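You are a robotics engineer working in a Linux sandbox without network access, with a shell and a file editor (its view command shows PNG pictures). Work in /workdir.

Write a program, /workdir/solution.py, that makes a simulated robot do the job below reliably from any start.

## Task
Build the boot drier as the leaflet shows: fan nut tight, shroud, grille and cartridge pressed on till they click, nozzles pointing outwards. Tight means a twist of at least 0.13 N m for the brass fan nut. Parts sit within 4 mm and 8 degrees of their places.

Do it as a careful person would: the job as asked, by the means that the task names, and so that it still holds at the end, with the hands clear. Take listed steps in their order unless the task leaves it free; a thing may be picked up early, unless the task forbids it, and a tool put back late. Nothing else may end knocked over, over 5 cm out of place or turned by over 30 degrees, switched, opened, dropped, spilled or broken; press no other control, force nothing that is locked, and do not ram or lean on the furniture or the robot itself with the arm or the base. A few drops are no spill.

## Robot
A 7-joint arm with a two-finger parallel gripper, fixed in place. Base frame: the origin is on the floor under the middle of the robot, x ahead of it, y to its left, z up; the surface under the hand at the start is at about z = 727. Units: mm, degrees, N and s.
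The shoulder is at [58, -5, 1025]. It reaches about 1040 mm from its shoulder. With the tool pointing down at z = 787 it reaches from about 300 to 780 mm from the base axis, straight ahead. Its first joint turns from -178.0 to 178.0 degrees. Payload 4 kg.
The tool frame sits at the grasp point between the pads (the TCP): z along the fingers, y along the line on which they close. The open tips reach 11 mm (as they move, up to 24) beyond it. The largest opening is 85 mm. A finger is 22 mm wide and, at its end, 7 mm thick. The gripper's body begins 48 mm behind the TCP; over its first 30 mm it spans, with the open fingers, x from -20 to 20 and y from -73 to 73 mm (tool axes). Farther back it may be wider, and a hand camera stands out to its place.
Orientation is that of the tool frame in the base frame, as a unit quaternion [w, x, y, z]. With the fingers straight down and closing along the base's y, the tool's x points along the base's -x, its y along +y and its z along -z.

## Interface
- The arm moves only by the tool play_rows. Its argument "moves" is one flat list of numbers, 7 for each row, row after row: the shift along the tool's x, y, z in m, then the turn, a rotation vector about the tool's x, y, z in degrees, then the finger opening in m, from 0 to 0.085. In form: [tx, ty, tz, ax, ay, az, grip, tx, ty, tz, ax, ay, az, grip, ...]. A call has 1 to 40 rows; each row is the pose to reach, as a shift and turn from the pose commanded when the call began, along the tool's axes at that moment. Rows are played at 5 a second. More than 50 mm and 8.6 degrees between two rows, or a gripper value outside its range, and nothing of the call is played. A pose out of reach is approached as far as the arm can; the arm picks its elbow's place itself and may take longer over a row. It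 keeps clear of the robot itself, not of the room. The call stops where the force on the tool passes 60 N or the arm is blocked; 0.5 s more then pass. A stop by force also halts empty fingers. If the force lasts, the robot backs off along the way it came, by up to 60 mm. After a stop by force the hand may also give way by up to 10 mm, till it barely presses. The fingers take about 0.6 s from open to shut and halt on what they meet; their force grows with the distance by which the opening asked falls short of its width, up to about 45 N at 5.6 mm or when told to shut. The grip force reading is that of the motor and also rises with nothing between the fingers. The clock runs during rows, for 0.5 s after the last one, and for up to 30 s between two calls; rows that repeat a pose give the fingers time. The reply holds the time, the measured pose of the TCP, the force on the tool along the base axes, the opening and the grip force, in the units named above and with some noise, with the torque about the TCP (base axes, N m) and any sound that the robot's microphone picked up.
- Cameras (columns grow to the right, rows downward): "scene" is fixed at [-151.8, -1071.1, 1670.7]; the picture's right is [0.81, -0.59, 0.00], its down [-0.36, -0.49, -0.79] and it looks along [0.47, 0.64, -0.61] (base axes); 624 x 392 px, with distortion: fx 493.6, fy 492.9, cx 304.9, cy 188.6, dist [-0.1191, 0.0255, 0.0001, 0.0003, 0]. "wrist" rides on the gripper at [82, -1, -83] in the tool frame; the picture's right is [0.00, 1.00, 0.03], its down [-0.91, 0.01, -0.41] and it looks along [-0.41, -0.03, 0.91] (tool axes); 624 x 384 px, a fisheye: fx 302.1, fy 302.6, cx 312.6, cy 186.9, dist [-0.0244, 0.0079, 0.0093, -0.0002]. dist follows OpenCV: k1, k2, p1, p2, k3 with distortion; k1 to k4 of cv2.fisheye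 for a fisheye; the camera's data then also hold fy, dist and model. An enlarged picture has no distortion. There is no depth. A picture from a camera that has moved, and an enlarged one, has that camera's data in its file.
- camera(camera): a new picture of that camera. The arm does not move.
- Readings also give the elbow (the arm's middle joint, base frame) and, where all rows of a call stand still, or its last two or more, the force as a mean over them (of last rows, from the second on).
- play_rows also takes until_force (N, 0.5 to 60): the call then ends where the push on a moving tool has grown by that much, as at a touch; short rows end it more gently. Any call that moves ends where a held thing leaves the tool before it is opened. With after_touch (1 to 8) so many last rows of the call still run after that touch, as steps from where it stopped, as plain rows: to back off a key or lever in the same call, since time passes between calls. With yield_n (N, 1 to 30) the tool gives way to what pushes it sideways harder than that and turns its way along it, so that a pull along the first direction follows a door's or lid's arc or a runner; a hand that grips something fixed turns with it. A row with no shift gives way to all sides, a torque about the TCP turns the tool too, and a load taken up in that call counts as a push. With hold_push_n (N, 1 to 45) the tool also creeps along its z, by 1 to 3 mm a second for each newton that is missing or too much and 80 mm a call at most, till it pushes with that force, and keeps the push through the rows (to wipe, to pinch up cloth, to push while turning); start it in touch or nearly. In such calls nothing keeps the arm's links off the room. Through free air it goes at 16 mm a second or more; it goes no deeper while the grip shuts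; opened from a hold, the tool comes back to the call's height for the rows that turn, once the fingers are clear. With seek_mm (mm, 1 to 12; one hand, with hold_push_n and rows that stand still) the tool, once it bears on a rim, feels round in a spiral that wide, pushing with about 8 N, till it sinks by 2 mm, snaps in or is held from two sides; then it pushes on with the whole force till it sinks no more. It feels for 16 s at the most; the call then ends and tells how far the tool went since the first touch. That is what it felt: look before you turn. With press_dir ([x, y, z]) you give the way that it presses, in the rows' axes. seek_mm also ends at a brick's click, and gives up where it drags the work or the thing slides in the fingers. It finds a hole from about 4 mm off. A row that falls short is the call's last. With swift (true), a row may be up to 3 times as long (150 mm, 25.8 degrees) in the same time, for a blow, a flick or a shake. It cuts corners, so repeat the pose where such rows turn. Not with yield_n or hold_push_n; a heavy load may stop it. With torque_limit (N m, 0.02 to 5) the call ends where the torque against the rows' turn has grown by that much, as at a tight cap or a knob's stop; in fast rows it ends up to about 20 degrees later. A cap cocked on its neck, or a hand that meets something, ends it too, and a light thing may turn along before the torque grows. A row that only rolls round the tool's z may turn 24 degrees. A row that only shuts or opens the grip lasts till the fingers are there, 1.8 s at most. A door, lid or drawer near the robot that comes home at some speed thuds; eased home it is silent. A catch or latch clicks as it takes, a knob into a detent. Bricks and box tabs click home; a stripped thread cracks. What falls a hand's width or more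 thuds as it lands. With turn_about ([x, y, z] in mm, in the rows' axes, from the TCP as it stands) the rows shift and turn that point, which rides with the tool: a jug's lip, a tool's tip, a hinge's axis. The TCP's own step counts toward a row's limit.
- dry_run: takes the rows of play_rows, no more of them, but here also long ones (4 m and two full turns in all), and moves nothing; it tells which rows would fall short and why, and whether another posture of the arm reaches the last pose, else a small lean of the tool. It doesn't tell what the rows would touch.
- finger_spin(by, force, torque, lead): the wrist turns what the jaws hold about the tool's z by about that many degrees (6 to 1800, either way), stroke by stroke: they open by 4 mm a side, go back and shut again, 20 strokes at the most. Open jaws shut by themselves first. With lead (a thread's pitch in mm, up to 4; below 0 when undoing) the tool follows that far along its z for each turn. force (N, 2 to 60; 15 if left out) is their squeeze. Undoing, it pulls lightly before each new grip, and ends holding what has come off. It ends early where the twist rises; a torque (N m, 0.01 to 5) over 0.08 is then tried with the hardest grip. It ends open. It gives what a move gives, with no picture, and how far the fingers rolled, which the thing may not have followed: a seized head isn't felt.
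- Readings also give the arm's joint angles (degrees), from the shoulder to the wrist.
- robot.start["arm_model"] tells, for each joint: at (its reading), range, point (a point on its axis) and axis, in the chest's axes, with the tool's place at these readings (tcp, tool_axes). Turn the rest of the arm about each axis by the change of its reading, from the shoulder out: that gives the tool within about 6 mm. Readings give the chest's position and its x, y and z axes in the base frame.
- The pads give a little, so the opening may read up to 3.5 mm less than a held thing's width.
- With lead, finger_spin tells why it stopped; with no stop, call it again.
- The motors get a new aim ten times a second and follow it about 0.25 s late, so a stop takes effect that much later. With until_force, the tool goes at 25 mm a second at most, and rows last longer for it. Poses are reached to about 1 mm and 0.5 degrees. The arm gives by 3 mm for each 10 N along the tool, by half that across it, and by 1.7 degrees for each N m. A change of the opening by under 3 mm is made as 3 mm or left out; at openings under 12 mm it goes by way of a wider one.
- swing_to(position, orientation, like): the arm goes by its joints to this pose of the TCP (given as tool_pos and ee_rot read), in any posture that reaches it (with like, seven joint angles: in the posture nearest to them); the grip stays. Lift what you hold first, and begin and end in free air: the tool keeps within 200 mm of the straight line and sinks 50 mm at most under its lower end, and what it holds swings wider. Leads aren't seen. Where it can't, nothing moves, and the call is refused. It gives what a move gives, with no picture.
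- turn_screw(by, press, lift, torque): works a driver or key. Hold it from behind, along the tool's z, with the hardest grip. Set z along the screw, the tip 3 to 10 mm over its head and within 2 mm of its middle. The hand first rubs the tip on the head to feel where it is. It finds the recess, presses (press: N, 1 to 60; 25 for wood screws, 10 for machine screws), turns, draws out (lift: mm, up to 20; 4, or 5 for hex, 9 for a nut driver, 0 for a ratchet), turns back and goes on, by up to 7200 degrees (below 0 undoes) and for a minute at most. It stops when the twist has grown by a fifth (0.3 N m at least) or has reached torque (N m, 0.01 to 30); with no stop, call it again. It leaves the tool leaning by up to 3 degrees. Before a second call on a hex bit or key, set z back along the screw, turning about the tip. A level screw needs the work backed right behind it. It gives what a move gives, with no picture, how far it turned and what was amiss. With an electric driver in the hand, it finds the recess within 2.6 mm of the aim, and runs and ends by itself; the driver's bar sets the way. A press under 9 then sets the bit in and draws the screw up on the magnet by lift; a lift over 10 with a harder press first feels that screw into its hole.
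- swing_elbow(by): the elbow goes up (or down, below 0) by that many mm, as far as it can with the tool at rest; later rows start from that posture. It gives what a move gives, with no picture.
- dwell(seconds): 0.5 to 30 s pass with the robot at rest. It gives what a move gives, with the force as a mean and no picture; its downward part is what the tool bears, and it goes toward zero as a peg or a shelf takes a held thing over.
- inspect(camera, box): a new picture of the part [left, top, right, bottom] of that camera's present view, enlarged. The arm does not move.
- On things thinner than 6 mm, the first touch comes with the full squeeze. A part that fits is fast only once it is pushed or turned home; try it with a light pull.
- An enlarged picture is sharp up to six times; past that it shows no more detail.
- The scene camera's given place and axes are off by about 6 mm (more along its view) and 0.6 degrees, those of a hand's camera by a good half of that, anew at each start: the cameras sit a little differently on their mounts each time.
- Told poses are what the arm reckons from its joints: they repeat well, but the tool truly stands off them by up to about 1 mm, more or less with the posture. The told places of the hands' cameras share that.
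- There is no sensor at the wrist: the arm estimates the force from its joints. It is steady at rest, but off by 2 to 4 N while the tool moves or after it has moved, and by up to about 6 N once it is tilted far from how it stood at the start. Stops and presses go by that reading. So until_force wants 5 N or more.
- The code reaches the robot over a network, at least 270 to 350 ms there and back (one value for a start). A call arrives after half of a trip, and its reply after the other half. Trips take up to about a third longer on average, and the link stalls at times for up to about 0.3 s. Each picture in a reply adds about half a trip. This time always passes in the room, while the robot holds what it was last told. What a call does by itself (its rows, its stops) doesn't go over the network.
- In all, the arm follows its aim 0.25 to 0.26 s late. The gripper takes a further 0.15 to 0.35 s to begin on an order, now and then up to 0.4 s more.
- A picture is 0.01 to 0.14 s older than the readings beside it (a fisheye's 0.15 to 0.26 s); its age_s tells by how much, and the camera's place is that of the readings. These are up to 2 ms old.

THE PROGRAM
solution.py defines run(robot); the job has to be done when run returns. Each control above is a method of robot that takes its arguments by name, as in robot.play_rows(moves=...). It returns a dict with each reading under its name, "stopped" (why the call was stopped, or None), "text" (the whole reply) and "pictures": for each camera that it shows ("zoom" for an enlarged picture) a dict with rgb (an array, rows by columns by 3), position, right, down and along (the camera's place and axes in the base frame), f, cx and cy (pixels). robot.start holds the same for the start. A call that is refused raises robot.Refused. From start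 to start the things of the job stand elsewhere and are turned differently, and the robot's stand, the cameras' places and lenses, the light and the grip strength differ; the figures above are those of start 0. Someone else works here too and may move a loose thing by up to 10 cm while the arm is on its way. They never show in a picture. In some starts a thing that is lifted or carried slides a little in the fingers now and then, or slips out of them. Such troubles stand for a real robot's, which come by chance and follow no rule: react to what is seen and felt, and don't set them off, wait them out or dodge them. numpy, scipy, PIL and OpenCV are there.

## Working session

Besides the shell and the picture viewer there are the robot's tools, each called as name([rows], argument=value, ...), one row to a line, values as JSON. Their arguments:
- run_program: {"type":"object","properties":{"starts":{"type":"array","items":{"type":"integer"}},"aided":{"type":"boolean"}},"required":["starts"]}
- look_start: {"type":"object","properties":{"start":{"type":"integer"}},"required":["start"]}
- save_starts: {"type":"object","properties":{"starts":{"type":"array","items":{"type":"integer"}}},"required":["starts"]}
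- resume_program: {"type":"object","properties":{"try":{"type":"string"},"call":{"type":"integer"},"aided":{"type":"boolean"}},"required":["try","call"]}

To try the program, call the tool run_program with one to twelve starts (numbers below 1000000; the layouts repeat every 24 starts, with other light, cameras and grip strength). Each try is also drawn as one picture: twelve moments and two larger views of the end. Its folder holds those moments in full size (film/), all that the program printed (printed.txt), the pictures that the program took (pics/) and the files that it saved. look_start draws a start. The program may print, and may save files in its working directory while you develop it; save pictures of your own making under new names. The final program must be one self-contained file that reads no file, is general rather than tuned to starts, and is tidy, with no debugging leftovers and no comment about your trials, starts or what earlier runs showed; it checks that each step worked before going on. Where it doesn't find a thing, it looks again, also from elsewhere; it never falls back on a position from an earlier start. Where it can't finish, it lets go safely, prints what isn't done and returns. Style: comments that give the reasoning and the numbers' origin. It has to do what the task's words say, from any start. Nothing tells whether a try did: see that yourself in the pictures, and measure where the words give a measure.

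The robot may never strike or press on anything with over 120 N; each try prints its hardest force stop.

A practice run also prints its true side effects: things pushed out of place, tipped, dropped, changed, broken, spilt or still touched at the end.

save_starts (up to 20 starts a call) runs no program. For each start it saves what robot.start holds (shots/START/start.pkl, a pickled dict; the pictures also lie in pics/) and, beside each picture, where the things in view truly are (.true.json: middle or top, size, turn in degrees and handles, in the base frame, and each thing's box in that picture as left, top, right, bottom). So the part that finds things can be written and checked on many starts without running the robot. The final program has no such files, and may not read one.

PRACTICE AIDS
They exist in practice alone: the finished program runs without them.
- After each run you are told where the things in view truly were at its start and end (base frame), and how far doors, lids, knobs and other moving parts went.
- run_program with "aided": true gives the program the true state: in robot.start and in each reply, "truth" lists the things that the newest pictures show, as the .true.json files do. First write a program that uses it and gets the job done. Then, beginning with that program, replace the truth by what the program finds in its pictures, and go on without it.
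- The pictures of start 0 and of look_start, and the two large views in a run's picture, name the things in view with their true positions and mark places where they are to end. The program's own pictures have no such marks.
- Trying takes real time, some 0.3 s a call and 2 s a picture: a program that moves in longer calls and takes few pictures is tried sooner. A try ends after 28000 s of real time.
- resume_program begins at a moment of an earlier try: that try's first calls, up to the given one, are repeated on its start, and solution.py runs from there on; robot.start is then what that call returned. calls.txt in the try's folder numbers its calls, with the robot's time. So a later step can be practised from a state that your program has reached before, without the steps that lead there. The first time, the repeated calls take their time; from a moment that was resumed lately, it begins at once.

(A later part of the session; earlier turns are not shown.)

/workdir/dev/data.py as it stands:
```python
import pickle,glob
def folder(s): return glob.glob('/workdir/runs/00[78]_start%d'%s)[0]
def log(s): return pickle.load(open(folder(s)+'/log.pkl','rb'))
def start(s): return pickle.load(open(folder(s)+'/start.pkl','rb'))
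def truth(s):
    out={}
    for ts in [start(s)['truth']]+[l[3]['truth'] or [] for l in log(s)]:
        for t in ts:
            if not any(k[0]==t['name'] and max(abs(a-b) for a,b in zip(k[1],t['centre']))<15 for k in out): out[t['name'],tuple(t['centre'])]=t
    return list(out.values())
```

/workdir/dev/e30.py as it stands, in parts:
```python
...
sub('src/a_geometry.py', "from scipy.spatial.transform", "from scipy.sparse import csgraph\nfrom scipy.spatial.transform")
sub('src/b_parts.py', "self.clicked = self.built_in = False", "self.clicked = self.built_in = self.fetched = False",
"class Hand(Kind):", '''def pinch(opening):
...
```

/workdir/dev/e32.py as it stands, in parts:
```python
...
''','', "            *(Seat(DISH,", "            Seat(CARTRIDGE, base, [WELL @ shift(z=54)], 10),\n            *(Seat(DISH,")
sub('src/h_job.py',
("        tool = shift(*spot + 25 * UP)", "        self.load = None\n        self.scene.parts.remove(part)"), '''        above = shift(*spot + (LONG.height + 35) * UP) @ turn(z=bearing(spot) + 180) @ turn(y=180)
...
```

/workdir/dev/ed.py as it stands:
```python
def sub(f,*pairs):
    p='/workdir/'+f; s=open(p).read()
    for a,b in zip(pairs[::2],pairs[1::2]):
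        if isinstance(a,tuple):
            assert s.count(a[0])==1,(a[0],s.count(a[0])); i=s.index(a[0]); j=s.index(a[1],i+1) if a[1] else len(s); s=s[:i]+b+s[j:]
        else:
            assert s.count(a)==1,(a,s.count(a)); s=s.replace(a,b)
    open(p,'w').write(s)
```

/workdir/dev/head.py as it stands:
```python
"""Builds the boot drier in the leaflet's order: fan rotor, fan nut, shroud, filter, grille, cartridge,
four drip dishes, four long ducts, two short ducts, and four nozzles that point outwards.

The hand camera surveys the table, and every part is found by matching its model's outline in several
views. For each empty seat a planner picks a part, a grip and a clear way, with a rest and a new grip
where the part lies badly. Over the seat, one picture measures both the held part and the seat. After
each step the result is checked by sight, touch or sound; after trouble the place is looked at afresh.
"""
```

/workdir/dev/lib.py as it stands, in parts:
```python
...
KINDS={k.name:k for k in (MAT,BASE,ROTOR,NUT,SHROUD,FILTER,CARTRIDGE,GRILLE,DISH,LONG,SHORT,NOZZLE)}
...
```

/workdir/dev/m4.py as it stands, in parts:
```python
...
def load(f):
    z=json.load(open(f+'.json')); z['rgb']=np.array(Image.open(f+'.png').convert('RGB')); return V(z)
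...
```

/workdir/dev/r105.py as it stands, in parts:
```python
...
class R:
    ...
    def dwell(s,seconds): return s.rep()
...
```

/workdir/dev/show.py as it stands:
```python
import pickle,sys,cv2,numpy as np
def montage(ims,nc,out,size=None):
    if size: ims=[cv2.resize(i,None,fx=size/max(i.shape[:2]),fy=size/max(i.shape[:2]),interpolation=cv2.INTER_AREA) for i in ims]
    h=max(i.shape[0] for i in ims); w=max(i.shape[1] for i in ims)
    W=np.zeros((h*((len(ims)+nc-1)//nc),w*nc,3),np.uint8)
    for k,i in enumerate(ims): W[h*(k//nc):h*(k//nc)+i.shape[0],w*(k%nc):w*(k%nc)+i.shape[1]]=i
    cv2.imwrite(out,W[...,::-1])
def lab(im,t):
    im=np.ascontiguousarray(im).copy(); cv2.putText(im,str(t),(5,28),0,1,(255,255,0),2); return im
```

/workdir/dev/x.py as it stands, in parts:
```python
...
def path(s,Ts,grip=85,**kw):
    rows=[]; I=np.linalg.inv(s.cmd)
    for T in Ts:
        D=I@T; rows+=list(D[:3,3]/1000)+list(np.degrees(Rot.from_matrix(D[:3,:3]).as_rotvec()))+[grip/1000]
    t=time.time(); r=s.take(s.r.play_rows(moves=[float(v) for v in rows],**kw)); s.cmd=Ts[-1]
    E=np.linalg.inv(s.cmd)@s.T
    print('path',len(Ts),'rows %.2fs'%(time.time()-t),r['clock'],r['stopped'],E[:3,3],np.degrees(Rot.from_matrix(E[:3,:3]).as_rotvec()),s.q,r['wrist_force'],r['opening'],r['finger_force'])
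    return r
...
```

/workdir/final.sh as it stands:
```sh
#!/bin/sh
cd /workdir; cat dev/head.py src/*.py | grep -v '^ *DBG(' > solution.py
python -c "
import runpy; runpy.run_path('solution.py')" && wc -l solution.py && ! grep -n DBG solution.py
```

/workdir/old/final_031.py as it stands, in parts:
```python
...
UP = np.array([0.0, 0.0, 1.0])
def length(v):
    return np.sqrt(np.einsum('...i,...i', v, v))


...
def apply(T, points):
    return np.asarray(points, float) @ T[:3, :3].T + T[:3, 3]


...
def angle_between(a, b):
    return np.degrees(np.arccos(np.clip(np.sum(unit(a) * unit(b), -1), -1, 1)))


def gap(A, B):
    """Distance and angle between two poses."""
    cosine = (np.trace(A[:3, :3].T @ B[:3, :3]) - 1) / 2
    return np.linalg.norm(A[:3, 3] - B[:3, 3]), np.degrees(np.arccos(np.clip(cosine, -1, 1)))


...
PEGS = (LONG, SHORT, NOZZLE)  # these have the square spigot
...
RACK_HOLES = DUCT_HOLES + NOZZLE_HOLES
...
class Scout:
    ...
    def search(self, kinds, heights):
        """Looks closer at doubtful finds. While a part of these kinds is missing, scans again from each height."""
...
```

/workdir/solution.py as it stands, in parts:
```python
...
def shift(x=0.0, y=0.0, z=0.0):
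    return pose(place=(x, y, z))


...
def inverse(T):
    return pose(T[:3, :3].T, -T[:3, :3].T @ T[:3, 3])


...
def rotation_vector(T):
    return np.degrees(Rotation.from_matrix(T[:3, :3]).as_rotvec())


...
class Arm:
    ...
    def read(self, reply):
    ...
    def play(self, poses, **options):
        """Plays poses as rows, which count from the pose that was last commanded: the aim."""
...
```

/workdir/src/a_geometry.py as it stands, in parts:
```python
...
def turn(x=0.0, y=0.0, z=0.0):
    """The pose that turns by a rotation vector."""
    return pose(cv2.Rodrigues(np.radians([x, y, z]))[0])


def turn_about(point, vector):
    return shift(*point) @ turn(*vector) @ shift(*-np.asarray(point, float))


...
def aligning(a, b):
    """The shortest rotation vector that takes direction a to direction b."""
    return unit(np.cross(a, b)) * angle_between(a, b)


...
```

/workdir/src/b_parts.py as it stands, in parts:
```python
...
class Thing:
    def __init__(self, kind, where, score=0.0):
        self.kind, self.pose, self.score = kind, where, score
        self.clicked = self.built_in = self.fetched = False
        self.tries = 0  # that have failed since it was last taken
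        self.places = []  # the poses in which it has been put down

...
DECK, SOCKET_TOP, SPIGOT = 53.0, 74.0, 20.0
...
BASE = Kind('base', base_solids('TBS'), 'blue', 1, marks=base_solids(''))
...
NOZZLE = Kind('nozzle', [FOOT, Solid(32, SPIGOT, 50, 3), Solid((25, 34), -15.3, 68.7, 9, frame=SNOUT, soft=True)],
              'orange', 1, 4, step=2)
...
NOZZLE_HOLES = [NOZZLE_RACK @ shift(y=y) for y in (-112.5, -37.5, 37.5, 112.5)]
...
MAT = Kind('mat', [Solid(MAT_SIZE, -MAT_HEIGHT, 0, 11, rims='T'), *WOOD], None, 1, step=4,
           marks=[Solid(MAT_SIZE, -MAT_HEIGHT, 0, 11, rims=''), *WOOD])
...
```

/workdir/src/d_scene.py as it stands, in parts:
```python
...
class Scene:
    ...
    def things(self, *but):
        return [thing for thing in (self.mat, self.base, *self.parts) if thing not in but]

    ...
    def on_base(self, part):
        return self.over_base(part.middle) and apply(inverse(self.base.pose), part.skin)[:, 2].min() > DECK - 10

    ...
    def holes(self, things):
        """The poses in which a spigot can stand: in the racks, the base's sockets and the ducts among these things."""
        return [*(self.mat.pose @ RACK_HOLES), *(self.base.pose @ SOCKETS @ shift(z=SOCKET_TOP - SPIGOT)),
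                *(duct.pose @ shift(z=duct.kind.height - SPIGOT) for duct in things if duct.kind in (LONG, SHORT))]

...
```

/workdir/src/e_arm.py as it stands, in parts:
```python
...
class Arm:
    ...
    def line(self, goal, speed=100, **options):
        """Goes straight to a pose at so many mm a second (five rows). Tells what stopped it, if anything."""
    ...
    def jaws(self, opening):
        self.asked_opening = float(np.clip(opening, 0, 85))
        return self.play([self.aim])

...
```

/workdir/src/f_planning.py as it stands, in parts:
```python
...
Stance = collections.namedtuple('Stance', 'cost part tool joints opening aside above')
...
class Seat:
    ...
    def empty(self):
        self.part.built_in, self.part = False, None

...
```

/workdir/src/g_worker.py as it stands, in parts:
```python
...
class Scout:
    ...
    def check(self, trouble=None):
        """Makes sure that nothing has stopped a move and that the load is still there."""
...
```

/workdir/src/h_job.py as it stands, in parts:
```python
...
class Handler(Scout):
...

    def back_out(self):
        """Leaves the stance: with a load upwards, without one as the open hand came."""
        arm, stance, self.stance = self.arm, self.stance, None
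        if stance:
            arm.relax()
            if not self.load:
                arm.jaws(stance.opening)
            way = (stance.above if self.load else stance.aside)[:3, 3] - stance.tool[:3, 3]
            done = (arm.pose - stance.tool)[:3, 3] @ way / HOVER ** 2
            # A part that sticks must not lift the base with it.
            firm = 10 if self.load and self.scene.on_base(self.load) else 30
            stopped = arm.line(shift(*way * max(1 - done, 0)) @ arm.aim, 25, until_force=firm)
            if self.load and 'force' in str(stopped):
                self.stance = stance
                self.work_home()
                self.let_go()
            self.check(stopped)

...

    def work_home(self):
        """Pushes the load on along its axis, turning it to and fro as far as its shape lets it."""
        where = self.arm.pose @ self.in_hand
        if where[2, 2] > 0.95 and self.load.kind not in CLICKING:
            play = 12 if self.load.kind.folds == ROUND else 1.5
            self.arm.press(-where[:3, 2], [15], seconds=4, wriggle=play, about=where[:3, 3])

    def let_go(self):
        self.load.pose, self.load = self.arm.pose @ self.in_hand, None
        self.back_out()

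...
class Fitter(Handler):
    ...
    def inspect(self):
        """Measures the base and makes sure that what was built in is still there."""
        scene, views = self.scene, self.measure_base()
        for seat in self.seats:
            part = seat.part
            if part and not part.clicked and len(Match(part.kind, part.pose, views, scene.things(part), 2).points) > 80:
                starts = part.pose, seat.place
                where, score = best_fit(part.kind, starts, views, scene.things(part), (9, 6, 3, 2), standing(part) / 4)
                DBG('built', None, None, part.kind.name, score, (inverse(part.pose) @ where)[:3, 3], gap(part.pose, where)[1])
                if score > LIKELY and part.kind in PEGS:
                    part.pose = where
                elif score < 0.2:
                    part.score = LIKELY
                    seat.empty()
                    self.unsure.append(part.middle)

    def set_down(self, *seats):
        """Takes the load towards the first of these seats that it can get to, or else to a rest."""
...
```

View /tmp/m.png

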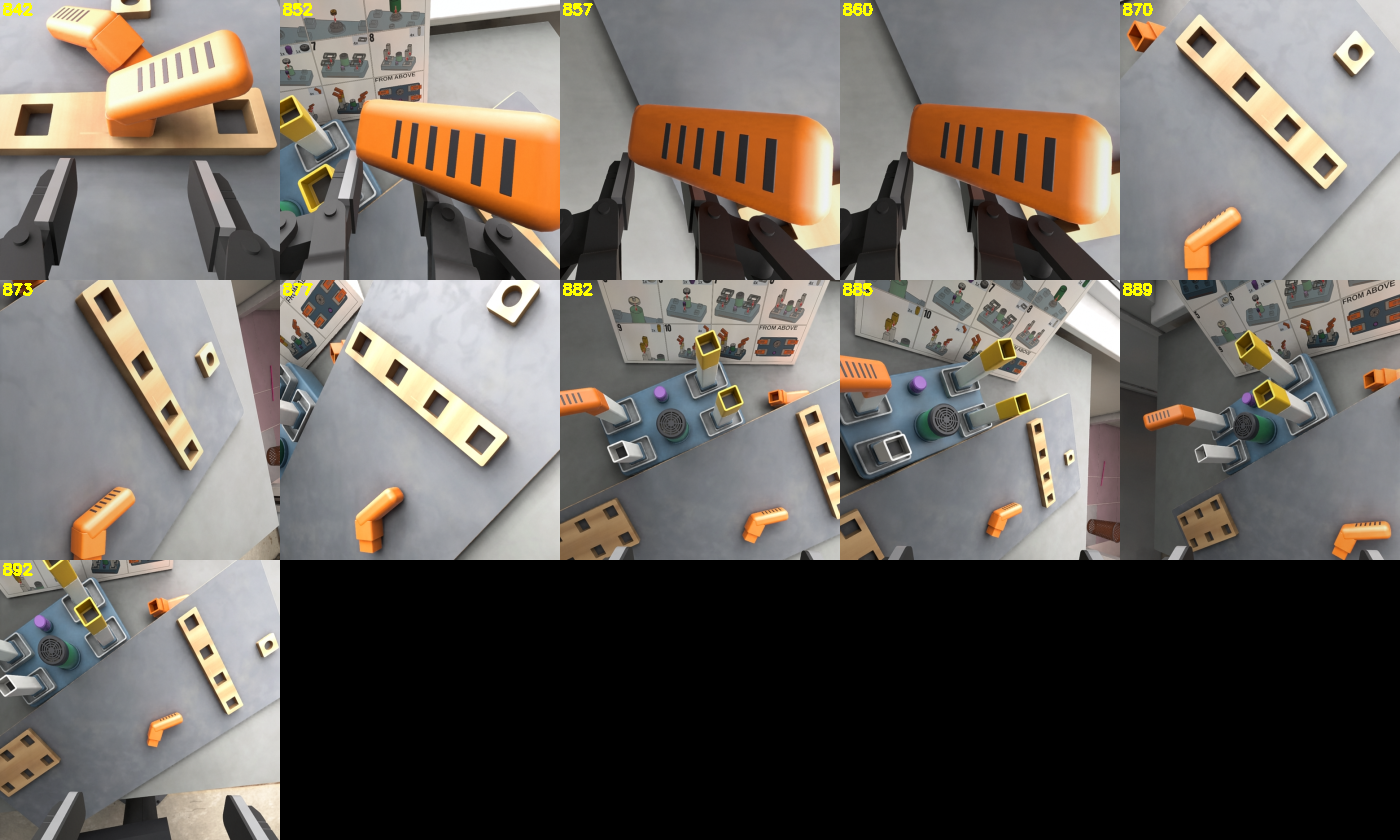

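```bash
cd /workdir && cat src/*.py > solution.py && cat >> solution.py <<'EOF'

def run(robot):
    np.set_printoptions(precision=2, suppress=True, linewidth=200)
    arm = Arm(robot); arm.asked_opening = 0
    def show(tag, r):
        print(tag, r['tool_pos'], np.round(rotation_vector(arm.pose @ inverse(p0)), 2), 'F', r['wrist_force'], 'T', r['ft_torque'], r['opening'], r.get('stopped'))
    p0 = arm.pose; print(p0); show('start', robot.start)
    show('rest', arm.read(robot.dwell(seconds=.5)))
    r = arm.play([shift(z=5 * i) @ p0 for i in range(1, 12)], until_force=30); show('lift', r)
    show('rest', arm.read(robot.dwell(seconds=1)))
    robot.camera(camera='scene'); robot.camera(camera='wrist')
EOF
```

```text
(no output)
```

resume_program(try="031_start200", call=845)

```text
start 200: the program crashed; ended at 1922 s after 0 calls; force stops 0; side effects: bd nozzle2 is still touched; picture: runs/032_start200/film.png
truly, at the start (base frame, mm): boot drier base middle [724.0, -28.0, 796.0], turned 77.0 degrees; grey drip dish middle [576.0, 327.0, 758.0], turned -16.0 degrees; long white duct middle [868.0, 210.0, 754.0], turned -129.0 degrees; short yellow duct middle [641.0, 210.0, 786.0], turned -4.0 degrees; orange nozzle middle [770.0, -310.0, 755.0], turned 116.0 degrees; grey drip dish middle [550.0, 213.0, 758.0], turned 80.0 degrees; long white duct middle [609.0, 424.0, 796.0], turned -84.0 degrees; short yellow duct middle [719.0, 485.0, 754.0], turned 168.0 degrees; orange nozzle middle [592.0, -302.0, 801.0], turned -95.0 degrees; grey drip dish middle [426.0, 359.0, 758.0], turned -60.0 degrees; long white duct middle [723.0, 344.0, 808.0], turned 85.0 degrees; orange nozzle middle [343.0, -269.0, 763.0], turned 16.0 degrees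; grey drip dish middle [394.0, 229.0, 755.0], turned 42.0 degrees; long white duct middle [647.0, 280.0, 808.0], turned 85.0 degrees; orange nozzle middle [545.0, -351.0, 769.0], turned -43.0 degrees; black fan rotor middle [504.0, -166.0, 763.0], turned -127.0 degrees
truly, at the end (base frame, mm): boot drier base middle [725.0, -29.0, 796.0], turned 77.0 degrees; grey drip dish middle [794.0, 62.0, 806.0], turned -103.0 degrees; long white duct middle [662.0, -120.0, 864.0], turned -103.0 degrees; short yellow duct middle [754.0, -141.0, 932.0], turned -103.0 degrees; orange nozzle middle [770.0, -310.0, 755.0], turned 116.0 degrees; grey drip dish middle [659.0, -119.0, 813.0], turned 77.0 degrees; long white duct middle [710.0, 83.0, 862.0], turned -103.0 degrees; short yellow duct middle [666.0, -120.0, 938.0], turned 77.0 degrees; orange nozzle middle [494.0, -272.0, 801.0], turned 175.0 degrees; grey drip dish middle [746.0, -140.0, 807.0], turned -103.0 degrees; long white duct middle [797.0, 62.0, 856.0], turned 77.0 degrees; orange nozzle middle [807.0, 83.0, 945.0], turned 78.0 degrees; grey drip dish middle [707.0, 83.0, 811.0], turned 77.0 degrees; long white duct middle [749.0, -141.0, 858.0], turned 77.0 degrees; orange nozzle middle [545.0, -351.0, 769.0], turned -44.0 degrees; green fan shroud middle [701.0, -23.0, 837.0], turned 62.0 degrees
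Traceback (most recent call last):
  File "solution.py", line 2393, in run
    arm = Arm(robot); arm.asked_opening = 0
  File "solution.py", line 1183, in __init__
    self.lens = lens = robot.start['pictures']['wrist']
                       ~~~~~~~~~~~~~~~~~~~~~~~^^^^^^^^^
KeyError: 'wrist'
```

```bash
cd /workdir && python - <<'EOF'
s=open('solution.py').read()
s=s.replace("    arm = Arm(robot); arm.asked_opening = 0","    robot.start['pictures'] = robot.camera(camera='wrist')['pictures']\n    arm = Arm(robot); arm.asked_opening = 0")
open('solution.py','w').write(s)
EOF
```

```text
(no output)
```

resume_program(try="031_start200", call=845)

```text
start 200: the program ran to its end; ended at 1929 s after 6 calls; force stops 0; side effects: bd nozzle2 is still touched; picture: runs/033_start200/film.png
truly, at the start (base frame, mm): boot drier base middle [724.0, -28.0, 796.0], turned 77.0 degrees; grey drip dish middle [576.0, 327.0, 758.0], turned -16.0 degrees; long white duct middle [868.0, 210.0, 754.0], turned -129.0 degrees; short yellow duct middle [641.0, 210.0, 786.0], turned -4.0 degrees; orange nozzle middle [770.0, -310.0, 755.0], turned 116.0 degrees; grey drip dish middle [550.0, 213.0, 758.0], turned 80.0 degrees; long white duct middle [609.0, 424.0, 796.0], turned -84.0 degrees; short yellow duct middle [719.0, 485.0, 754.0], turned 168.0 degrees; orange nozzle middle [592.0, -302.0, 801.0], turned -95.0 degrees; grey drip dish middle [426.0, 359.0, 758.0], turned -60.0 degrees; long white duct middle [723.0, 344.0, 808.0], turned 85.0 degrees; orange nozzle middle [343.0, -269.0, 763.0], turned 16.0 degrees; grey drip dish middle [394.0, 229.0, 755.0], turned 42.0 degrees; long white duct middle [647.0, 280.0, 808.0], turned 85.0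 degrees; orange nozzle middle [545.0, -351.0, 769.0], turned -43.0 degrees; black fan rotor middle [504.0, -166.0, 763.0], turned -127.0 degrees
truly, at the end (base frame, mm): boot drier base middle [725.0, -29.0, 796.0], turned 77.0 degrees; grey drip dish middle [793.0, 62.0, 806.0], turned -103.0 degrees; long white duct middle [661.0, -120.0, 864.0], turned -103.0 degrees; short yellow duct middle [752.0, -141.0, 932.0], turned -103.0 degrees; orange nozzle middle [770.0, -310.0, 755.0], turned 116.0 degrees; grey drip dish middle [658.0, -119.0, 813.0], turned 77.0 degrees; long white duct middle [709.0, 83.0, 862.0], turned -103.0 degrees; short yellow duct middle [665.0, -120.0, 938.0], turned 77.0 degrees; orange nozzle middle [494.0, -273.0, 857.0], turned 175.0 degrees; grey drip dish middle [745.0, -140.0, 807.0], turned -103.0 degrees; long white duct middle [797.0, 62.0, 856.0], turned 77.0 degrees; orange nozzle middle [807.0, 83.0, 945.0], turned 77.0 degrees; grey drip dish middle [706.0, 83.0, 811.0], turned 77.0 degrees; long white duct middle [748.0, -141.0, 858.0], turned 77.0 degrees; orange nozzle middle [543.0, -351.0, 769.0], turned -44.0 degrees; green fan shroud middle [700.0, -23.0, 837.0], turned 62.0 degrees
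[[  -0.1    -0.99   -0.03  519.2 ]
 [  -0.6     0.08   -0.8  -246.9 ]
 [   0.8    -0.07   -0.6   795.4 ]
 [   0.      0.      0.      1.  ]]
start [519.2, -246.9, 795.4] [0. 0. 0.] F [-0.4, -1.3, 0.8] T [0.58, -0.29, 0.39] 31.9 None
rest [519.1, -246.9, 795.4] [ 0.07 -0.08  0.04] F [-0.1, -1.1, 0.9] T [0.56, -0.28, 0.33] 31.9 None
lift [519.1, -247.9, 851.2] [ 0.08  0.07 -0.04] F [-3.4, -4.1, 0.6] T [0.62, -0.37, 0.33] 31.9 None
rest [519.0, -247.9, 851.0] [ 0.08  0.07 -0.04] F [-3.3, -4.2, 0.6] T [0.62, -0.36, 0.32] 31.9 None
```

```bash
cd /workdir && cat > solution.py <<'EOF'
def run(robot):
    print({k: v for k, v in robot.start.items() if k not in ('pictures', 'text', 'arm_model', 'chest axes')})
    robot.camera(camera='scene'); robot.camera(camera='wrist')
    r = robot.dwell(seconds=1); print(r['wrist_force'], r['ft_torque'])
EOF
```

```text
(no output)
```

resume_program(try="031_start200", call=846)

```text
start 200: the program ran to its end; ended at 1928 s after 3 calls; force stops 0; side effects: bd nozzle2 is still touched; picture: runs/034_start200/film.png
truly, at the start (base frame, mm): boot drier base middle [724.0, -28.0, 796.0], turned 77.0 degrees; grey drip dish middle [576.0, 327.0, 758.0], turned -16.0 degrees; long white duct middle [868.0, 210.0, 754.0], turned -129.0 degrees; short yellow duct middle [641.0, 210.0, 786.0], turned -4.0 degrees; orange nozzle middle [770.0, -310.0, 755.0], turned 116.0 degrees; grey drip dish middle [550.0, 213.0, 758.0], turned 80.0 degrees; long white duct middle [609.0, 424.0, 796.0], turned -84.0 degrees; short yellow duct middle [719.0, 485.0, 754.0], turned 168.0 degrees; orange nozzle middle [592.0, -302.0, 801.0], turned -95.0 degrees; grey drip dish middle [426.0, 359.0, 758.0], turned -60.0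 degrees; long white duct middle [723.0, 344.0, 808.0], turned 85.0 degrees; orange nozzle middle [343.0, -269.0, 763.0], turned 16.0 degrees; grey drip dish middle [394.0, 229.0, 755.0], turned 42.0 degrees; long white duct middle [647.0, 280.0, 808.0], turned 85.0 degrees; orange nozzle middle [545.0, -351.0, 769.0], turned -43.0 degrees; black fan rotor middle [504.0, -166.0, 763.0], turned -127.0 degrees
truly, at the end (base frame, mm): boot drier base middle [724.0, -29.0, 796.0], turned 77.0 degrees; grey drip dish middle [793.0, 62.0, 806.0], turned -103.0 degrees; long white duct middle [660.0, -120.0, 864.0], turned -103.0 degrees; short yellow duct middle [752.0, -141.0, 932.0], turned -103.0 degrees; orange nozzle middle [770.0, -310.0, 755.0], turned 116.0 degrees; grey drip dish middle [657.0, -119.0, 813.0], turned 77.0 degrees; long white duct middle [709.0, 83.0, 862.0], turned -103.0 degrees; short yellow duct middle [664.0, -120.0, 938.0], turned 77.0 degrees; orange nozzle middle [494.0, -272.0, 857.0], turned 175.0 degrees; grey drip dish middle [744.0, -140.0, 807.0], turned -103.0 degrees; long white duct middle [796.0, 62.0, 856.0], turned 77.0 degrees; orange nozzle middle [807.0, 82.0, 945.0], turned 77.0 degrees; grey drip dish middle [706.0, 83.0, 811.0], turned 77.0 degrees; long white duct middle [748.0, -141.0, 858.0], turned 77.0 degrees; orange nozzle middle [543.0, -351.0, 769.0], turned -44.0 degrees; green fan shroud middle [699.0, -23.0, 837.0], turned 62.0 degrees
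{'stopped': None, 'clock': 1924.5, 'tool_pos': [518.9, -247.8, 850.9], 'ee_rot': [-0.308, -0.596, 0.669, -0.32], 'wrist_force': [-2.1, -3.3, 1.1], 'ft_torque': [0.52, -0.3, 0.21], 'opening': 31.9, 'finger_force': 89.4, 'joint angles': [2.3, 47.3, 4.1, 102.4, 65.6, 56.9, -147.2], 'elbow': [369.9, 7.1, 1309.9], "joints allow a turn about the tool's z of": [140.0, -330.0], 'chest position': [-0.1, -0.1, 1024.8]}
[-1.9, -3.1, 1.1] [0.51, -0.28, 0.2]
```

resume_program(try="031_start200", call=847)

```text
start 200: the program ran to its end; ended at 1933 s after 3 calls; force stops 0; side effects: bd nozzle2 is still touched; picture: runs/035_start200/film.png
truly, at the start (base frame, mm): boot drier base middle [724.0, -28.0, 796.0], turned 77.0 degrees; grey drip dish middle [576.0, 327.0, 758.0], turned -16.0 degrees; long white duct middle [868.0, 210.0, 754.0], turned -129.0 degrees; short yellow duct middle [641.0, 210.0, 786.0], turned -4.0 degrees; orange nozzle middle [770.0, -310.0, 755.0], turned 116.0 degrees; grey drip dish middle [550.0, 213.0, 758.0], turned 80.0 degrees; long white duct middle [609.0, 424.0, 796.0], turned -84.0 degrees; short yellow duct middle [719.0, 485.0, 754.0], turned 168.0 degrees; orange nozzle middle [592.0, -302.0, 801.0], turned -95.0 degrees; grey drip dish middle [426.0, 359.0, 758.0], turned -60.0 degrees; long white duct middle [723.0, 344.0, 808.0], turned 85.0 degrees; orange nozzle middle [343.0, -269.0, 763.0], turned 16.0 degrees; grey drip dish middle [394.0, 229.0, 755.0], turned 42.0 degrees; long white duct middle [647.0, 280.0, 808.0], turned 85.0 degrees; orange nozzle middle [545.0, -351.0, 769.0], turned -43.0 degrees; black fan rotor middle [504.0, -166.0, 763.0], turned -127.0 degrees
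truly, at the end (base frame, mm): boot drier base middle [724.0, -29.0, 796.0], turned 77.0 degrees; grey drip dish middle [793.0, 62.0, 806.0], turned -103.0 degrees; long white duct middle [660.0, -120.0, 864.0], turned -103.0 degrees; short yellow duct middle [752.0, -141.0, 932.0], turned -103.0 degrees; orange nozzle middle [770.0, -310.0, 755.0], turned 116.0 degrees; grey drip dish middle [657.0, -119.0, 813.0], turned 77.0 degrees; long white duct middle [709.0, 83.0, 862.0], turned -103.0 degrees; short yellow duct middle [664.0, -120.0, 938.0], turned 77.0 degrees; orange nozzle middle [599.0, -312.0, 976.0], turned -146.0 degrees; grey drip dish middle [744.0, -140.0, 807.0], turned -103.0 degrees; long white duct middle [796.0, 62.0, 856.0], turned 77.0 degrees; orange nozzle middle [807.0, 82.0, 945.0], turned 77.0 degrees; grey drip dish middle [706.0, 83.0, 811.0], turned 77.0 degrees; long white duct middle [748.0, -141.0, 858.0], turned 77.0 degrees; orange nozzle middle [543.0, -351.0, 769.0], turned -44.0 degrees; green fan shroud middle [699.0, -23.0, 837.0], turned 62.0 degrees
{'stopped': None, 'clock': 1929.7, 'tool_pos': [601.7, -276.8, 976.9], 'ee_rot': [0.142, 0.848, -0.443, 0.255], 'wrist_force': [-3.6, -4.8, -0.1], 'ft_torque': [0.74, -0.53, 0.38], 'opening': 31.9, 'finger_force': 89.4, 'joint angles': [-32.7, 30.3, -24.3, 92.6, 52.6, 44.7, -75.2], 'elbow': [233.9, -118.9, 1388.9], 'chest position': [-0.1, -0.1, 1024.8]}
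[-3.4, -4.8, 0.2] [0.75, -0.5, 0.37]
```

```bash
cd /workdir && cat src/*.py > solution.py && cat >> solution.py <<'EOF'

def run(robot):
    np.set_printoptions(precision=2, suppress=True, linewidth=200)
    robot.start['pictures'] = robot.camera(camera='wrist')['pictures']
    arm = Arm(robot); arm.asked_opening = 0
    def show(tag, r):
        print(tag, np.round(np.array(r['tool_pos']) - p0[:3, 3], 1), np.round(rotation_vector(arm.pose @ inverse(p0)), 1), 'F', r['wrist_force'], 'T', r['ft_torque'], r['opening'], str(r.get('stopped'))[:30])
    p0 = arm.pose
    hole = np.array([517, -274, 759.])
    for tilt in (-1.0, -2.5):
        p = turn_about(hole, (0, tilt, 0)) @ p0
        show('tilt %s' % tilt, arm.play([p, p]))
        for z in (3, 6, 10, 15, 22):
            show(' z%d' % z, arm.play([shift(z=z) @ p] * 2))
            if z == 10 and tilt == -1: break
        arm.line(p, 15, until_force=15); show('down', arm.play([p0, p0]))
    show('tilt', arm.play([p, p]))
    show('lift6', arm.play([shift(z=5 * i) @ p for i in range(1, 5)], until_force=6))
    show('rest', arm.read(robot.dwell(seconds=1)))
    robot.camera(camera='scene')
EOF
```

```text
(no output)
```

resume_program(try="031_start200", call=845)

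```text
start 200: the program ran to its end; ended at 1946 s after 19 calls; force stops 0; side effects: bd nozzle2 is still touched; picture: runs/036_start200/film.png
truly, at the start (base frame, mm): boot drier base middle [724.0, -28.0, 796.0], turned 77.0 degrees; grey drip dish middle [576.0, 327.0, 758.0], turned -16.0 degrees; long white duct middle [868.0, 210.0, 754.0], turned -129.0 degrees; short yellow duct middle [641.0, 210.0, 786.0], turned -4.0 degrees; orange nozzle middle [770.0, -310.0, 755.0], turned 116.0 degrees; grey drip dish middle [550.0, 213.0, 758.0], turned 80.0 degrees; long white duct middle [609.0, 424.0, 796.0], turned -84.0 degrees; short yellow duct middle [719.0, 485.0, 754.0], turned 168.0 degrees; orange nozzle middle [592.0, -302.0, 801.0], turned -95.0 degrees; grey drip dish middle [426.0, 359.0, 758.0], turned -60.0 degrees; long white duct middle [723.0, 344.0, 808.0], turned 85.0 degrees; orange nozzle middle [343.0, -269.0, 763.0], turned 16.0 degrees; grey drip dish middle [394.0, 229.0, 755.0], turned 42.0 degrees; long white duct middle [647.0, 280.0, 808.0], turned 85.0 degrees; orange nozzle middle [545.0, -351.0, 769.0], turned -43.0 degrees; black fan rotor middle [504.0, -166.0, 763.0], turned -127.0 degrees
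truly, at the end (base frame, mm): boot drier base middle [724.0, -30.0, 796.0], turned 77.0 degrees; grey drip dish middle [793.0, 61.0, 806.0], turned -103.0 degrees; long white duct middle [661.0, -121.0, 864.0], turned -103.0 degrees; short yellow duct middle [752.0, -142.0, 932.0], turned -103.0 degrees; orange nozzle middle [770.0, -310.0, 755.0], turned 116.0 degrees; grey drip dish middle [658.0, -120.0, 813.0], turned 77.0 degrees; long white duct middle [709.0, 82.0, 862.0], turned -103.0 degrees; short yellow duct middle [665.0, -121.0, 938.0], turned 77.0 degrees; orange nozzle middle [491.0, -272.0, 814.0], turned 175.0 degrees; grey drip dish middle [745.0, -141.0, 807.0], turned -103.0 degrees; long white duct middle [796.0, 61.0, 856.0], turned 77.0 degrees; orange nozzle middle [807.0, 82.0, 945.0], turned 77.0 degrees; grey drip dish middle [706.0, 82.0, 811.0], turned 77.0 degrees; long white duct middle [748.0, -142.0, 858.0], turned 77.0 degrees; orange nozzle middle [543.0, -352.0, 769.0], turned -44.0 degrees; green fan shroud middle [700.0, -24.0, 837.0], turned 62.0 degrees
tilt -1.0 [-0.1  0.   0. ] [-0.  -0.3  0.1] F [1.7, -1.7, 1.3] T [0.62, 0.21, 0.24] 31.9 None
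 z3 [-0.2  0.   0.1] [ 0.1 -0.3  0.1] F [2.8, -2.5, -4.3] T [0.54, 0.11, 0.19] 31.9 None
 z6 [-1.3  0.3  0.1] [ 0.1 -0.3  0. ] F [0.9, -2.1, -11.0] T [0.53, -0.01, 0.51] 31.9 None
 z10 [-2.5  0.7  1.7] [ 0.4 -0.1 -0.1] F [-1.0, 1.2, -21.6] T [0.23, 0.12, 0.17] 31.9 None
down [-2.2  0.3  1.1] [ 0.3  0.2 -0.4] F [-5.7, 2.9, -0.9] T [0.47, -0.12, 0.28] 31.9 None
tilt -2.5 [-2.8  0.3  1.1] [ 0.2 -0.6 -0.3] F [-2.8, 1.2, 0.1] T [0.54, 0.6, 0.44] 31.9 None
 z3 [-2.9  0.2  1.2] [ 0.4 -0.6 -0.3] F [-1.8, 0.6, -5.7] T [0.5, 0.51, 0.45] 31.9 None
 z6 [-2.9  0.2  1.4] [ 0.5 -0.7 -0.2] F [-1.9, 1.3, -11.1] T [0.44, 0.4, 0.39] 31.9 None
 z10 [-4.   0.8  1.8] [ 0.6 -0.8 -0.2] F [-0.7, -0.4, -18.9] T [0.34, 0.33, 0.34] 31.9 None
 z15 [-4.5  0.9  4.9] [ 0.8 -0.3 -0.2] F [-1.7, 1.0, -22.3] T [0.4, 0.41, 0.19] 31.9 None
 z22 [-5.3  1.5 16.3] [ 0.4  0.3 -0.3] F [-2.2, -1.6, -21.8] T [0.74, 0.73, 0.2] 31.9 None
down [-1.5 -1.1  8.8] [-0.   0.2 -0.4] F [-10.0, -2.2, 1.1] T [0.52, -0.21, 0.43] 31.9 None
tilt [-3.3 -0.7  8.4] [-0.1 -2.2 -0.4] F [-8.5, -5.3, -1.1] T [0.5, -0.27, 0.32] 31.9 None
lift6 [-1.5  1.  19.5] [ 0.1 -2.5 -0. ] F [-3.8, -4.9, -0.3] T [0.65, -0.49, 0.41] 31.9 stopped in row 3: the force on
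rest [-2.9 -0.7 13.5] [ 0.3 -2.1 -0.3] F [-5.2, -3.3, -0.6] T [0.53, -0.23, 0.17] 31.9 None
```

```bash
cd /workdir && cp old/final_031.py solution.py && python - <<'EOF'
import glob,re,numpy as np,pickle
D=[]
for f in sorted(glob.glob('runs/02[678]_start*/moves.txt')+glob.glob('runs/030_start*/moves.txt')):
    L=open(f).read().split('\n')
    for a,b in zip(L,L[1:]):
        if "'until_force': 30" in b:
            g=lambda l:np.array(eval(re.search(r' F (\[.*?\])',l)[1]))
            m=re.search(r'\} \d+ \[(.*?)\]',b); 
            if float(m[1].split()[-1])<1: D.append((g(b)[2]-g(a)[2],g(a)[2],g(b)[2],f[5:17],b.split()[0],'FORCE' in b))
A=np.array([d[:3] for d in D]); print(len(D),np.percentile(A,[0,.5,1,5,50,95,100],axis=0).round(1).T)
for d in sorted(D)[:10]: print([round(float(x),1) for x in d[:3]],d[3:])
print([d[3:] for d in D if d[-1]])
EOF
cat > dev/tt.py <<'EOF'
from lib import *
R={}
for f in sorted(glob.glob('runs/030_start*/state*.pkl')+glob.glob('runs/028_start*/state*.pkl')):
    z=pickle.load(open(f,'rb')); M=z['things'][0][1]
    for n,p,s,b in z['things'][2:]:
        if KINDS[n] in PEGS and not b:
            h=min(M@RACK_HOLES,key=lambda h:gap(h,p)[0])
            if gap(h,p)[0]<12: R[f[5:17],round(p[0,3]),round(p[1,3])]=(n,gap(h,p)[0],angle_between(p[:3,2],UP),length((apply(p,10*UP)-h[:3,3])[:2]))
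for k in PEGS:
    A=np.array([r[1:] for r in R.values() if r[0]==k.name]); print(k.name,len(A),'dist,tilt,off\n',np.percentile(A,[5,25,50,75,90,97,100],axis=0).T)
EOF
OMP_NUM_THREADS=1 python dev/tt.py
```

```text
814 [[-8.3 -5.9 -5.7 -4.2 -1.5  0.4  3.5]
 [-2.8 -2.1 -1.8 -1.1  0.8  3.4  7. ]
 [-4.2 -3.4 -3.3 -2.5 -0.8  1.2  3.3]]
[-8.3, 7.0, -1.3] ('028_start144', '496', False)
[-6.2, 4.1, -2.1] ('030_start175', '514', False)
[-6.0, 3.1, -2.9] ('030_start183', '482', False)
[-5.9, 3.2, -2.7] ('028_start147', '546', False)
[-5.9, 3.4, -2.5] ('027_start139', '502', False)
[-5.9, 4.0, -1.9] ('030_start186', '1063', False)
[-5.9, 4.7, -1.2] ('027_start133', '99', False)
[-5.7, 3.7, -2.0] ('028_start144', '597', False)
[-5.7, 4.4, -1.3] ('028_start149', '100', False)
[-5.6, 3.4, -2.2] ('028_start144', '833', False)
[]
long duct 69 dist,tilt,off
 [[0.19 0.29 0.39 0.6  1.09 1.32 1.67]
 [0.06 0.11 0.16 0.22 0.27 0.36 0.46]
 [0.09 0.21 0.31 0.48 1.   1.26 1.53]]
short duct 22 dist,tilt,off
 [[0.31 0.38 0.59 0.87 1.09 1.33 1.39]
 [0.17 0.27 0.3  0.4  0.49 0.6  0.71]
 [0.1  0.29 0.35 0.59 1.02 1.2  1.35]]
nozzle 72 dist,tilt,off
 [[0.66 1.02 1.35 1.6  2.25 2.86 7.35]
 [3.02 3.34 3.51 3.83 4.86 5.06 5.27]
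 [0.13 0.29 0.56 0.92 1.44 2.92 7.28]]
```

```bash
cd /workdir && cat > dev/tt.py <<'EOF'
import sys; sys.path.insert(0,'dev')
from ed import sub
sub('src/b_parts.py',
 "        self.places = []",
 "        self.snags = 0  # how often it would not come free\n        self.places = []")
sub('src/h_job.py',
 ("            # A part that sticks must not lift the base with it.", "            self.check(stopped)"),
 """            stopped = arm.line(shift(*way * max(1 - done, 0)) @ arm.aim, 25, until_force=self.safe_pull())
            if self.load and 'force' in str(stopped):
                self.stance = stance
                self.load.snags += 1
                self.work_home()
                self.let_go()
""",
 "    def back_out(self):",
 '''    def safe_pull(self):
        """A part that sticks must not lift the base (10 N) or the mat (22 N). Off the base, each new try pulls harder."""
        if not self.load:
            return 30
        return 10 if self.scene.on_base(self.load) else min(10 + 4 * self.load.snags, 45)

    def back_out(self):''',
 "    def work_home(self):",
 '''    def straighten(self):
        """In a hole a nozzle leans as far as it can, and would wedge if drawn out like that. Half the lean is free."""
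        where = self.arm.pose @ self.in_hand
        for hole in self.scene.holes(self.scene.things(self.load)) if self.load.kind in PEGS else ():
            lean = aligning(hole[:3, 2], where[:3, 2])
            if gap(hole, where)[0] < 8 and 1.5 < length(lean) < 8:
                self.arm.play([turn_about(apply(where, SPIGOT / 2 * UP), -lean / 2) @ self.arm.aim])

    def work_home(self):''',
 "                seat.empty()\n        self.back_out()\n",
 "                seat.empty()\n        self.straighten()\n        self.back_out()\n")
EOF
python dev/tt.py; awk 'length>120 && $0 !~ /^ *DBG\(/' src/*.py; sed -n '/def safe_pull/,/def let_go/p' src/h_job.py; cat dev/lib.py | sed -n '60,90p'
```

```text
        """A part that sticks must not lift the base (10 N) or the mat (22 N). Off the base, each new try pulls harder."""
    def safe_pull(self):
        """A part that sticks must not lift the base (10 N) or the mat (22 N). Off the base, each new try pulls harder."""
        if not self.load:
            return 30
        return 10 if self.scene.on_base(self.load) else min(10 + 4 * self.load.snags, 45)

    def back_out(self):
        """Leaves the stance: with a load upwards, without one as the open hand came."""
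        arm, stance, self.stance = self.arm, self.stance, None
        if stance:
            arm.relax()
            if not self.load:
                arm.jaws(stance.opening)
            way = (stance.above if self.load else stance.aside)[:3, 3] - stance.tool[:3, 3]
            done = (arm.pose - stance.tool)[:3, 3] @ way / HOVER ** 2
            stopped = arm.line(shift(*way * max(1 - done, 0)) @ arm.aim, 25, until_force=self.safe_pull())
            if self.load and 'force' in str(stopped):
                self.stance = stance
                self.load.snags += 1
                self.work_home()
                self.let_go()
            self.check(stopped)

    def grasp(self, plan):
        arm, part, width = self.arm, plan.part, plan.hold.width
        held = self.come_down(plan.pick, part, apply(plan.pick.tool, pinch(width))) @ plan.pick.tool
        arm.jaws(0)
        # The pads give, so the opening reads up to 3.5 mm short; and a part that is taken askew may square itself.
        if not 0.8 * width - 3.5 < arm.opening < width + 4:
            raise Trouble(f'the fingers did not get the {part.kind.name}')
        # Closing, the pads centre the part and make up for the hand's own small tilt.
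        held = inverse(arm.pose) @ held
        squaring = turn_about(pinch(width), aligning(held[:3, 1], (0, 1, 0)))
        held = shift(y=-apply(held, pinch(width))[1]) @ squaring @ held
        self.load, self.in_hand, self.width = part, held @ inverse(plan.hold.tool), width
        self.puts = part.tries = 0

    def straighten(self):
        """In a hole a nozzle leans as far as it can, and would wedge if drawn out like that. Half the lean is free."""
        where = self.arm.pose @ self.in_hand
        for hole in self.scene.holes(self.scene.things(self.load)) if self.load.kind in PEGS else ():
            lean = aligning(hole[:3, 2], where[:3, 2])
            if gap(hole, where)[0] < 8 and 1.5 < length(lean) < 8:
                self.arm.play([turn_about(apply(where, SPIGOT / 2 * UP), -lean / 2) @ self.arm.aim])

    def work_home(self):
        """Pushes the load on along its axis, turning it to and fro as far as its shape lets it."""
        where = self.arm.pose @ self.in_hand
        if where[2, 2] > 0.95 and self.load.kind not in CLICKING:
            play = 12 if self.load.kind.folds == ROUND else 1.5
            self.arm.press(-where[:3, 2], [15], seconds=4, wriggle=play, about=where[:3, 3])

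    def let_go(self):
            s.c[i]=v
        return s.c[i]
def load_state(f):
    z=pickle.load(open(f,'rb')); T=[Thing(KINDS[n],p,s) for n,p,s,b in z['things']]
    for t,x in zip(T,z['things']): t.built_in=x[3]
    sc=Scene(*T[:2]); sc.parts=T[2:]; sc.strangers=z['strangers'].astype(float); return sc
def seats_of(sc):
    seats=leaflet(sc.base)
    for s in seats:
        if s.support is None: break
        c=[p for p in sc.parts if p.kind is s.kind and p.built_in and gap(p.pose,s.goals[0])[0]<10]
        if c: s.part=c[0]
    return seats
def held_views(want):
    f=open('/tmp/held.pkl','rb')
    while f.peek(1):
        z=pickle.load(f)
        if want(z):
            R=run_views.__new__(run_views); R.Z=[z]; R.c={}; yield R[0]
```

```bash
cd /workdir && python - <<'EOF'
import sys; sys.path.insert(0,'dev')
from ed import sub
sub('src/h_job.py', "Off the base, each new try pulls harder.", "Off the base, each try pulls harder.")
EOF
cat src/*.py > solution.py && cat >> solution.py <<'EOF'

def run(robot):
    np.set_printoptions(precision=2, suppress=True, linewidth=200)
    robot.start['pictures'] = robot.camera(camera='wrist')['pictures']
    h = Fitter(robot); arm = h.arm; arm.asked_opening = 0; p0 = arm.pose
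    r0 = arm.read
    def read(r):
        r0(r); print('  ', np.round(np.array(r['tool_pos']) - p0[:3, 3], 1), np.round(rotation_vector(arm.pose @ inverse(p0)), 1), 'F', r['wrist_force'], 'T', r['ft_torque'], r['opening'], str(r.get('stopped'))[:30]); return r
    arm.read = read
    hole = shift(517, -274, 750) @ turn(z=175)
    mat = Thing(MAT, hole @ turn(z=90) @ inverse(NOZZLE_HOLES[1]))
    h.scene = Scene(mat, Thing(BASE, shift(724, -28, 748) @ turn(z=77)))
    part = Thing(NOZZLE, hole @ turn_about(10 * UP, (0, 4, 0))); h.scene.parts = [part]
    in_hand = inverse(p0) @ part.pose
    st = Stance(0, part.pose, p0, arm.joints, 50, p0 @ shift(z=-55), shift(z=55) @ p0)
    for straight in (False, True):
        print('wedge'); arm.jaws(0)
        p = turn_about(apply(hole, 10 * UP), (0, -1.3, 0)) @ p0; arm.play([p, p])
        h.load, h.in_hand, h.width, h.stance = part, in_hand, 32, st
        if straight: print('straighten'); h.straighten()
        print('out')
        try: h.back_out()
        except Trouble as t: print('TROUBLE', str(t)[:40]); arm.line(p0, 25, until_force=10)
        else: break
    robot.camera(camera='scene')
EOF
```

```text
(no output)
```

resume_program(try="031_start200", call=845)

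```text
start 200: the program ran to its end; ended at 1951 s after 15 calls; force stops 0; side effects: bd nozzle2 is still touched; picture: runs/037_start200/film.png
truly, at the start (base frame, mm): boot drier base middle [724.0, -28.0, 796.0], turned 77.0 degrees; grey drip dish middle [576.0, 327.0, 758.0], turned -16.0 degrees; long white duct middle [868.0, 210.0, 754.0], turned -129.0 degrees; short yellow duct middle [641.0, 210.0, 786.0], turned -4.0 degrees; orange nozzle middle [770.0, -310.0, 755.0], turned 116.0 degrees; grey drip dish middle [550.0, 213.0, 758.0], turned 80.0 degrees; long white duct middle [609.0, 424.0, 796.0], turned -84.0 degrees; short yellow duct middle [719.0, 485.0, 754.0], turned 168.0 degrees; orange nozzle middle [592.0, -302.0, 801.0], turned -95.0 degrees; grey drip dish middle [426.0, 359.0, 758.0], turned -60.0 degrees; long white duct middle [723.0, 344.0, 808.0], turned 85.0 degrees; orange nozzle middle [343.0, -269.0, 763.0], turned 16.0 degrees; grey drip dish middle [394.0, 229.0, 755.0], turned 42.0 degrees; long white duct middle [647.0, 280.0, 808.0], turned 85.0 degrees; orange nozzle middle [545.0, -351.0, 769.0], turned -43.0 degrees; black fan rotor middle [504.0, -166.0, 763.0], turned -127.0 degrees
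truly, at the end (base frame, mm): boot drier base middle [725.0, -29.0, 796.0], turned 77.0 degrees; grey drip dish middle [794.0, 62.0, 806.0], turned -103.0 degrees; long white duct middle [661.0, -120.0, 864.0], turned -103.0 degrees; short yellow duct middle [753.0, -141.0, 932.0], turned -103.0 degrees; orange nozzle middle [770.0, -310.0, 755.0], turned 116.0 degrees; grey drip dish middle [659.0, -120.0, 813.0], turned 77.0 degrees; long white duct middle [710.0, 82.0, 862.0], turned -103.0 degrees; short yellow duct middle [666.0, -120.0, 938.0], turned 77.0 degrees; orange nozzle middle [495.0, -273.0, 857.0], turned 175.0 degrees; grey drip dish middle [746.0, -141.0, 807.0], turned -103.0 degrees; long white duct middle [797.0, 62.0, 856.0], turned 77.0 degrees; orange nozzle middle [807.0, 82.0, 945.0], turned 78.0 degrees; grey drip dish middle [706.0, 83.0, 811.0], turned 77.0 degrees; long white duct middle [749.0, -141.0, 858.0], turned 77.0 degrees; orange nozzle middle [544.0, -351.0, 769.0], turned -44.0 degrees; green fan shroud middle [700.0, -23.0, 837.0], turned 62.0 degrees
wedge
   [-0.1  0.   0. ] [ 0.1 -0.1  0. ] F [-0.1, -1.1, 0.9] T [0.58, -0.28, 0.33] 31.9 None
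   [-0.2  0.   0. ] [ 0.1 -0.3 -0. ] F [1.4, -0.8, 0.6] T [0.39, 0.28, 0.32] 31.9 None
out
   [-2.4  0.5  0. ] [ 0.1 -0.2 -0.3] F [-4.7, -0.2, 1.3] T [0.6, 0.07, 0.33] 31.9 stopped in row 3: the force on
   [-2.3  0.8 -0.4] [-0.7 -0.3 -0.2] F [-6.6, 3.7, 15.0] T [0.03, 0.35, 0.49] 31.9 None
   [-2.3  0.4  0. ] [ 0.1 -0.3 -0.3] F [-6.6, 2.4, 1.7] T [0.33, 0.02, 0.55] 31.9 None
   [-2.3  0.4  0.1] [ 0.1 -0.2 -0.3] F [-4.1, -1.9, 0.9] T [0.44, -0.49, 0.55] 50.4 None
   [-0.1 43.6 32.3] [ 0.  -0.9 -0.3] F [-3.4, -5.8, 1.2] T [0.67, -0.45, 0.3] 50.4 None
TROUBLE stopped in row 3: the force on the tool 
   [ 1.  -0.9 -0.7] [-0.  -0.9  0.1] F [-3.0, -5.3, 0.2] T [0.59, -0.32, 0.41] 50.4 None
wedge
   [-1.2 -0.9 -0.7] [ 0.1 -0.4 -0.2] F [-7.9, -1.9, 1.7] T [0.54, -0.21, 0.22] 31.9 None
   [-1.4 -0.9 -0.6] [ 0.  -0.6  0.1] F [-5.2, -3.0, 2.6] T [0.56, 0.43, 0.09] 31.9 None
straighten
   [-0.5 -0.9 -0.9] [-0.1  0.5 -0.2] F [-7.5, -4.2, 0.9] T [0.66, -0.3, 0.19] 31.9 None
out
   [-0.6 -0.8 -1. ] [-0.1  0.3 -0.3] F [-7.8, -2.0, 1.7] T [0.61, -0.16, 0.24] 31.9 None
   [-0.1 -2.5 54.7] [-0.  -0.3 -0.1] F [-0.6, -4.6, 0.2] T [0.52, -0.2, 0.06] 31.9 None
```

```bash
cd /workdir && ./final.sh && awk 'length>120' solution.py && cp solution.py old/final_038.py && diff old/final_031.py solution.py
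```

```text
2401 solution.py
271a272
>         self.snags = 0  # how often it would not come free
2032a2034,2039
>     def safe_pull(self):
>         """A part that sticks must not lift the base (10 N) or the mat (22 N). Off the base, each try pulls harder."""
>         if not self.load:
>             return 30
>         return 10 if self.scene.on_base(self.load) else min(10 + 4 * self.load.snags, 45)
> 
2042,2044c2049
<             # A part that sticks must not lift the base with it.
<             firm = 10 if self.load and self.scene.on_base(self.load) else 30
<             stopped = arm.line(shift(*way * max(1 - done, 0)) @ arm.aim, 25, until_force=firm)
---
>             stopped = arm.line(shift(*way * max(1 - done, 0)) @ arm.aim, 25, until_force=self.safe_pull())
2046a2052
>                 self.load.snags += 1
2064a2071,2078
>     def straighten(self):
>         """In a hole a nozzle leans as far as it can, and would wedge if drawn out like that. Half the lean is free."""
>         where = self.arm.pose @ self.in_hand
>         for hole in self.scene.holes(self.scene.things(self.load)) if self.load.kind in PEGS else ():
>             lean = aligning(hole[:3, 2], where[:3, 2])
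>             if gap(hole, where)[0] < 8 and 1.5 < length(lean) < 8:
>                 self.arm.play([turn_about(apply(where, SPIGOT / 2 * UP), -lean / 2) @ self.arm.aim])
> 
2254a2269
>         self.straighten()
```

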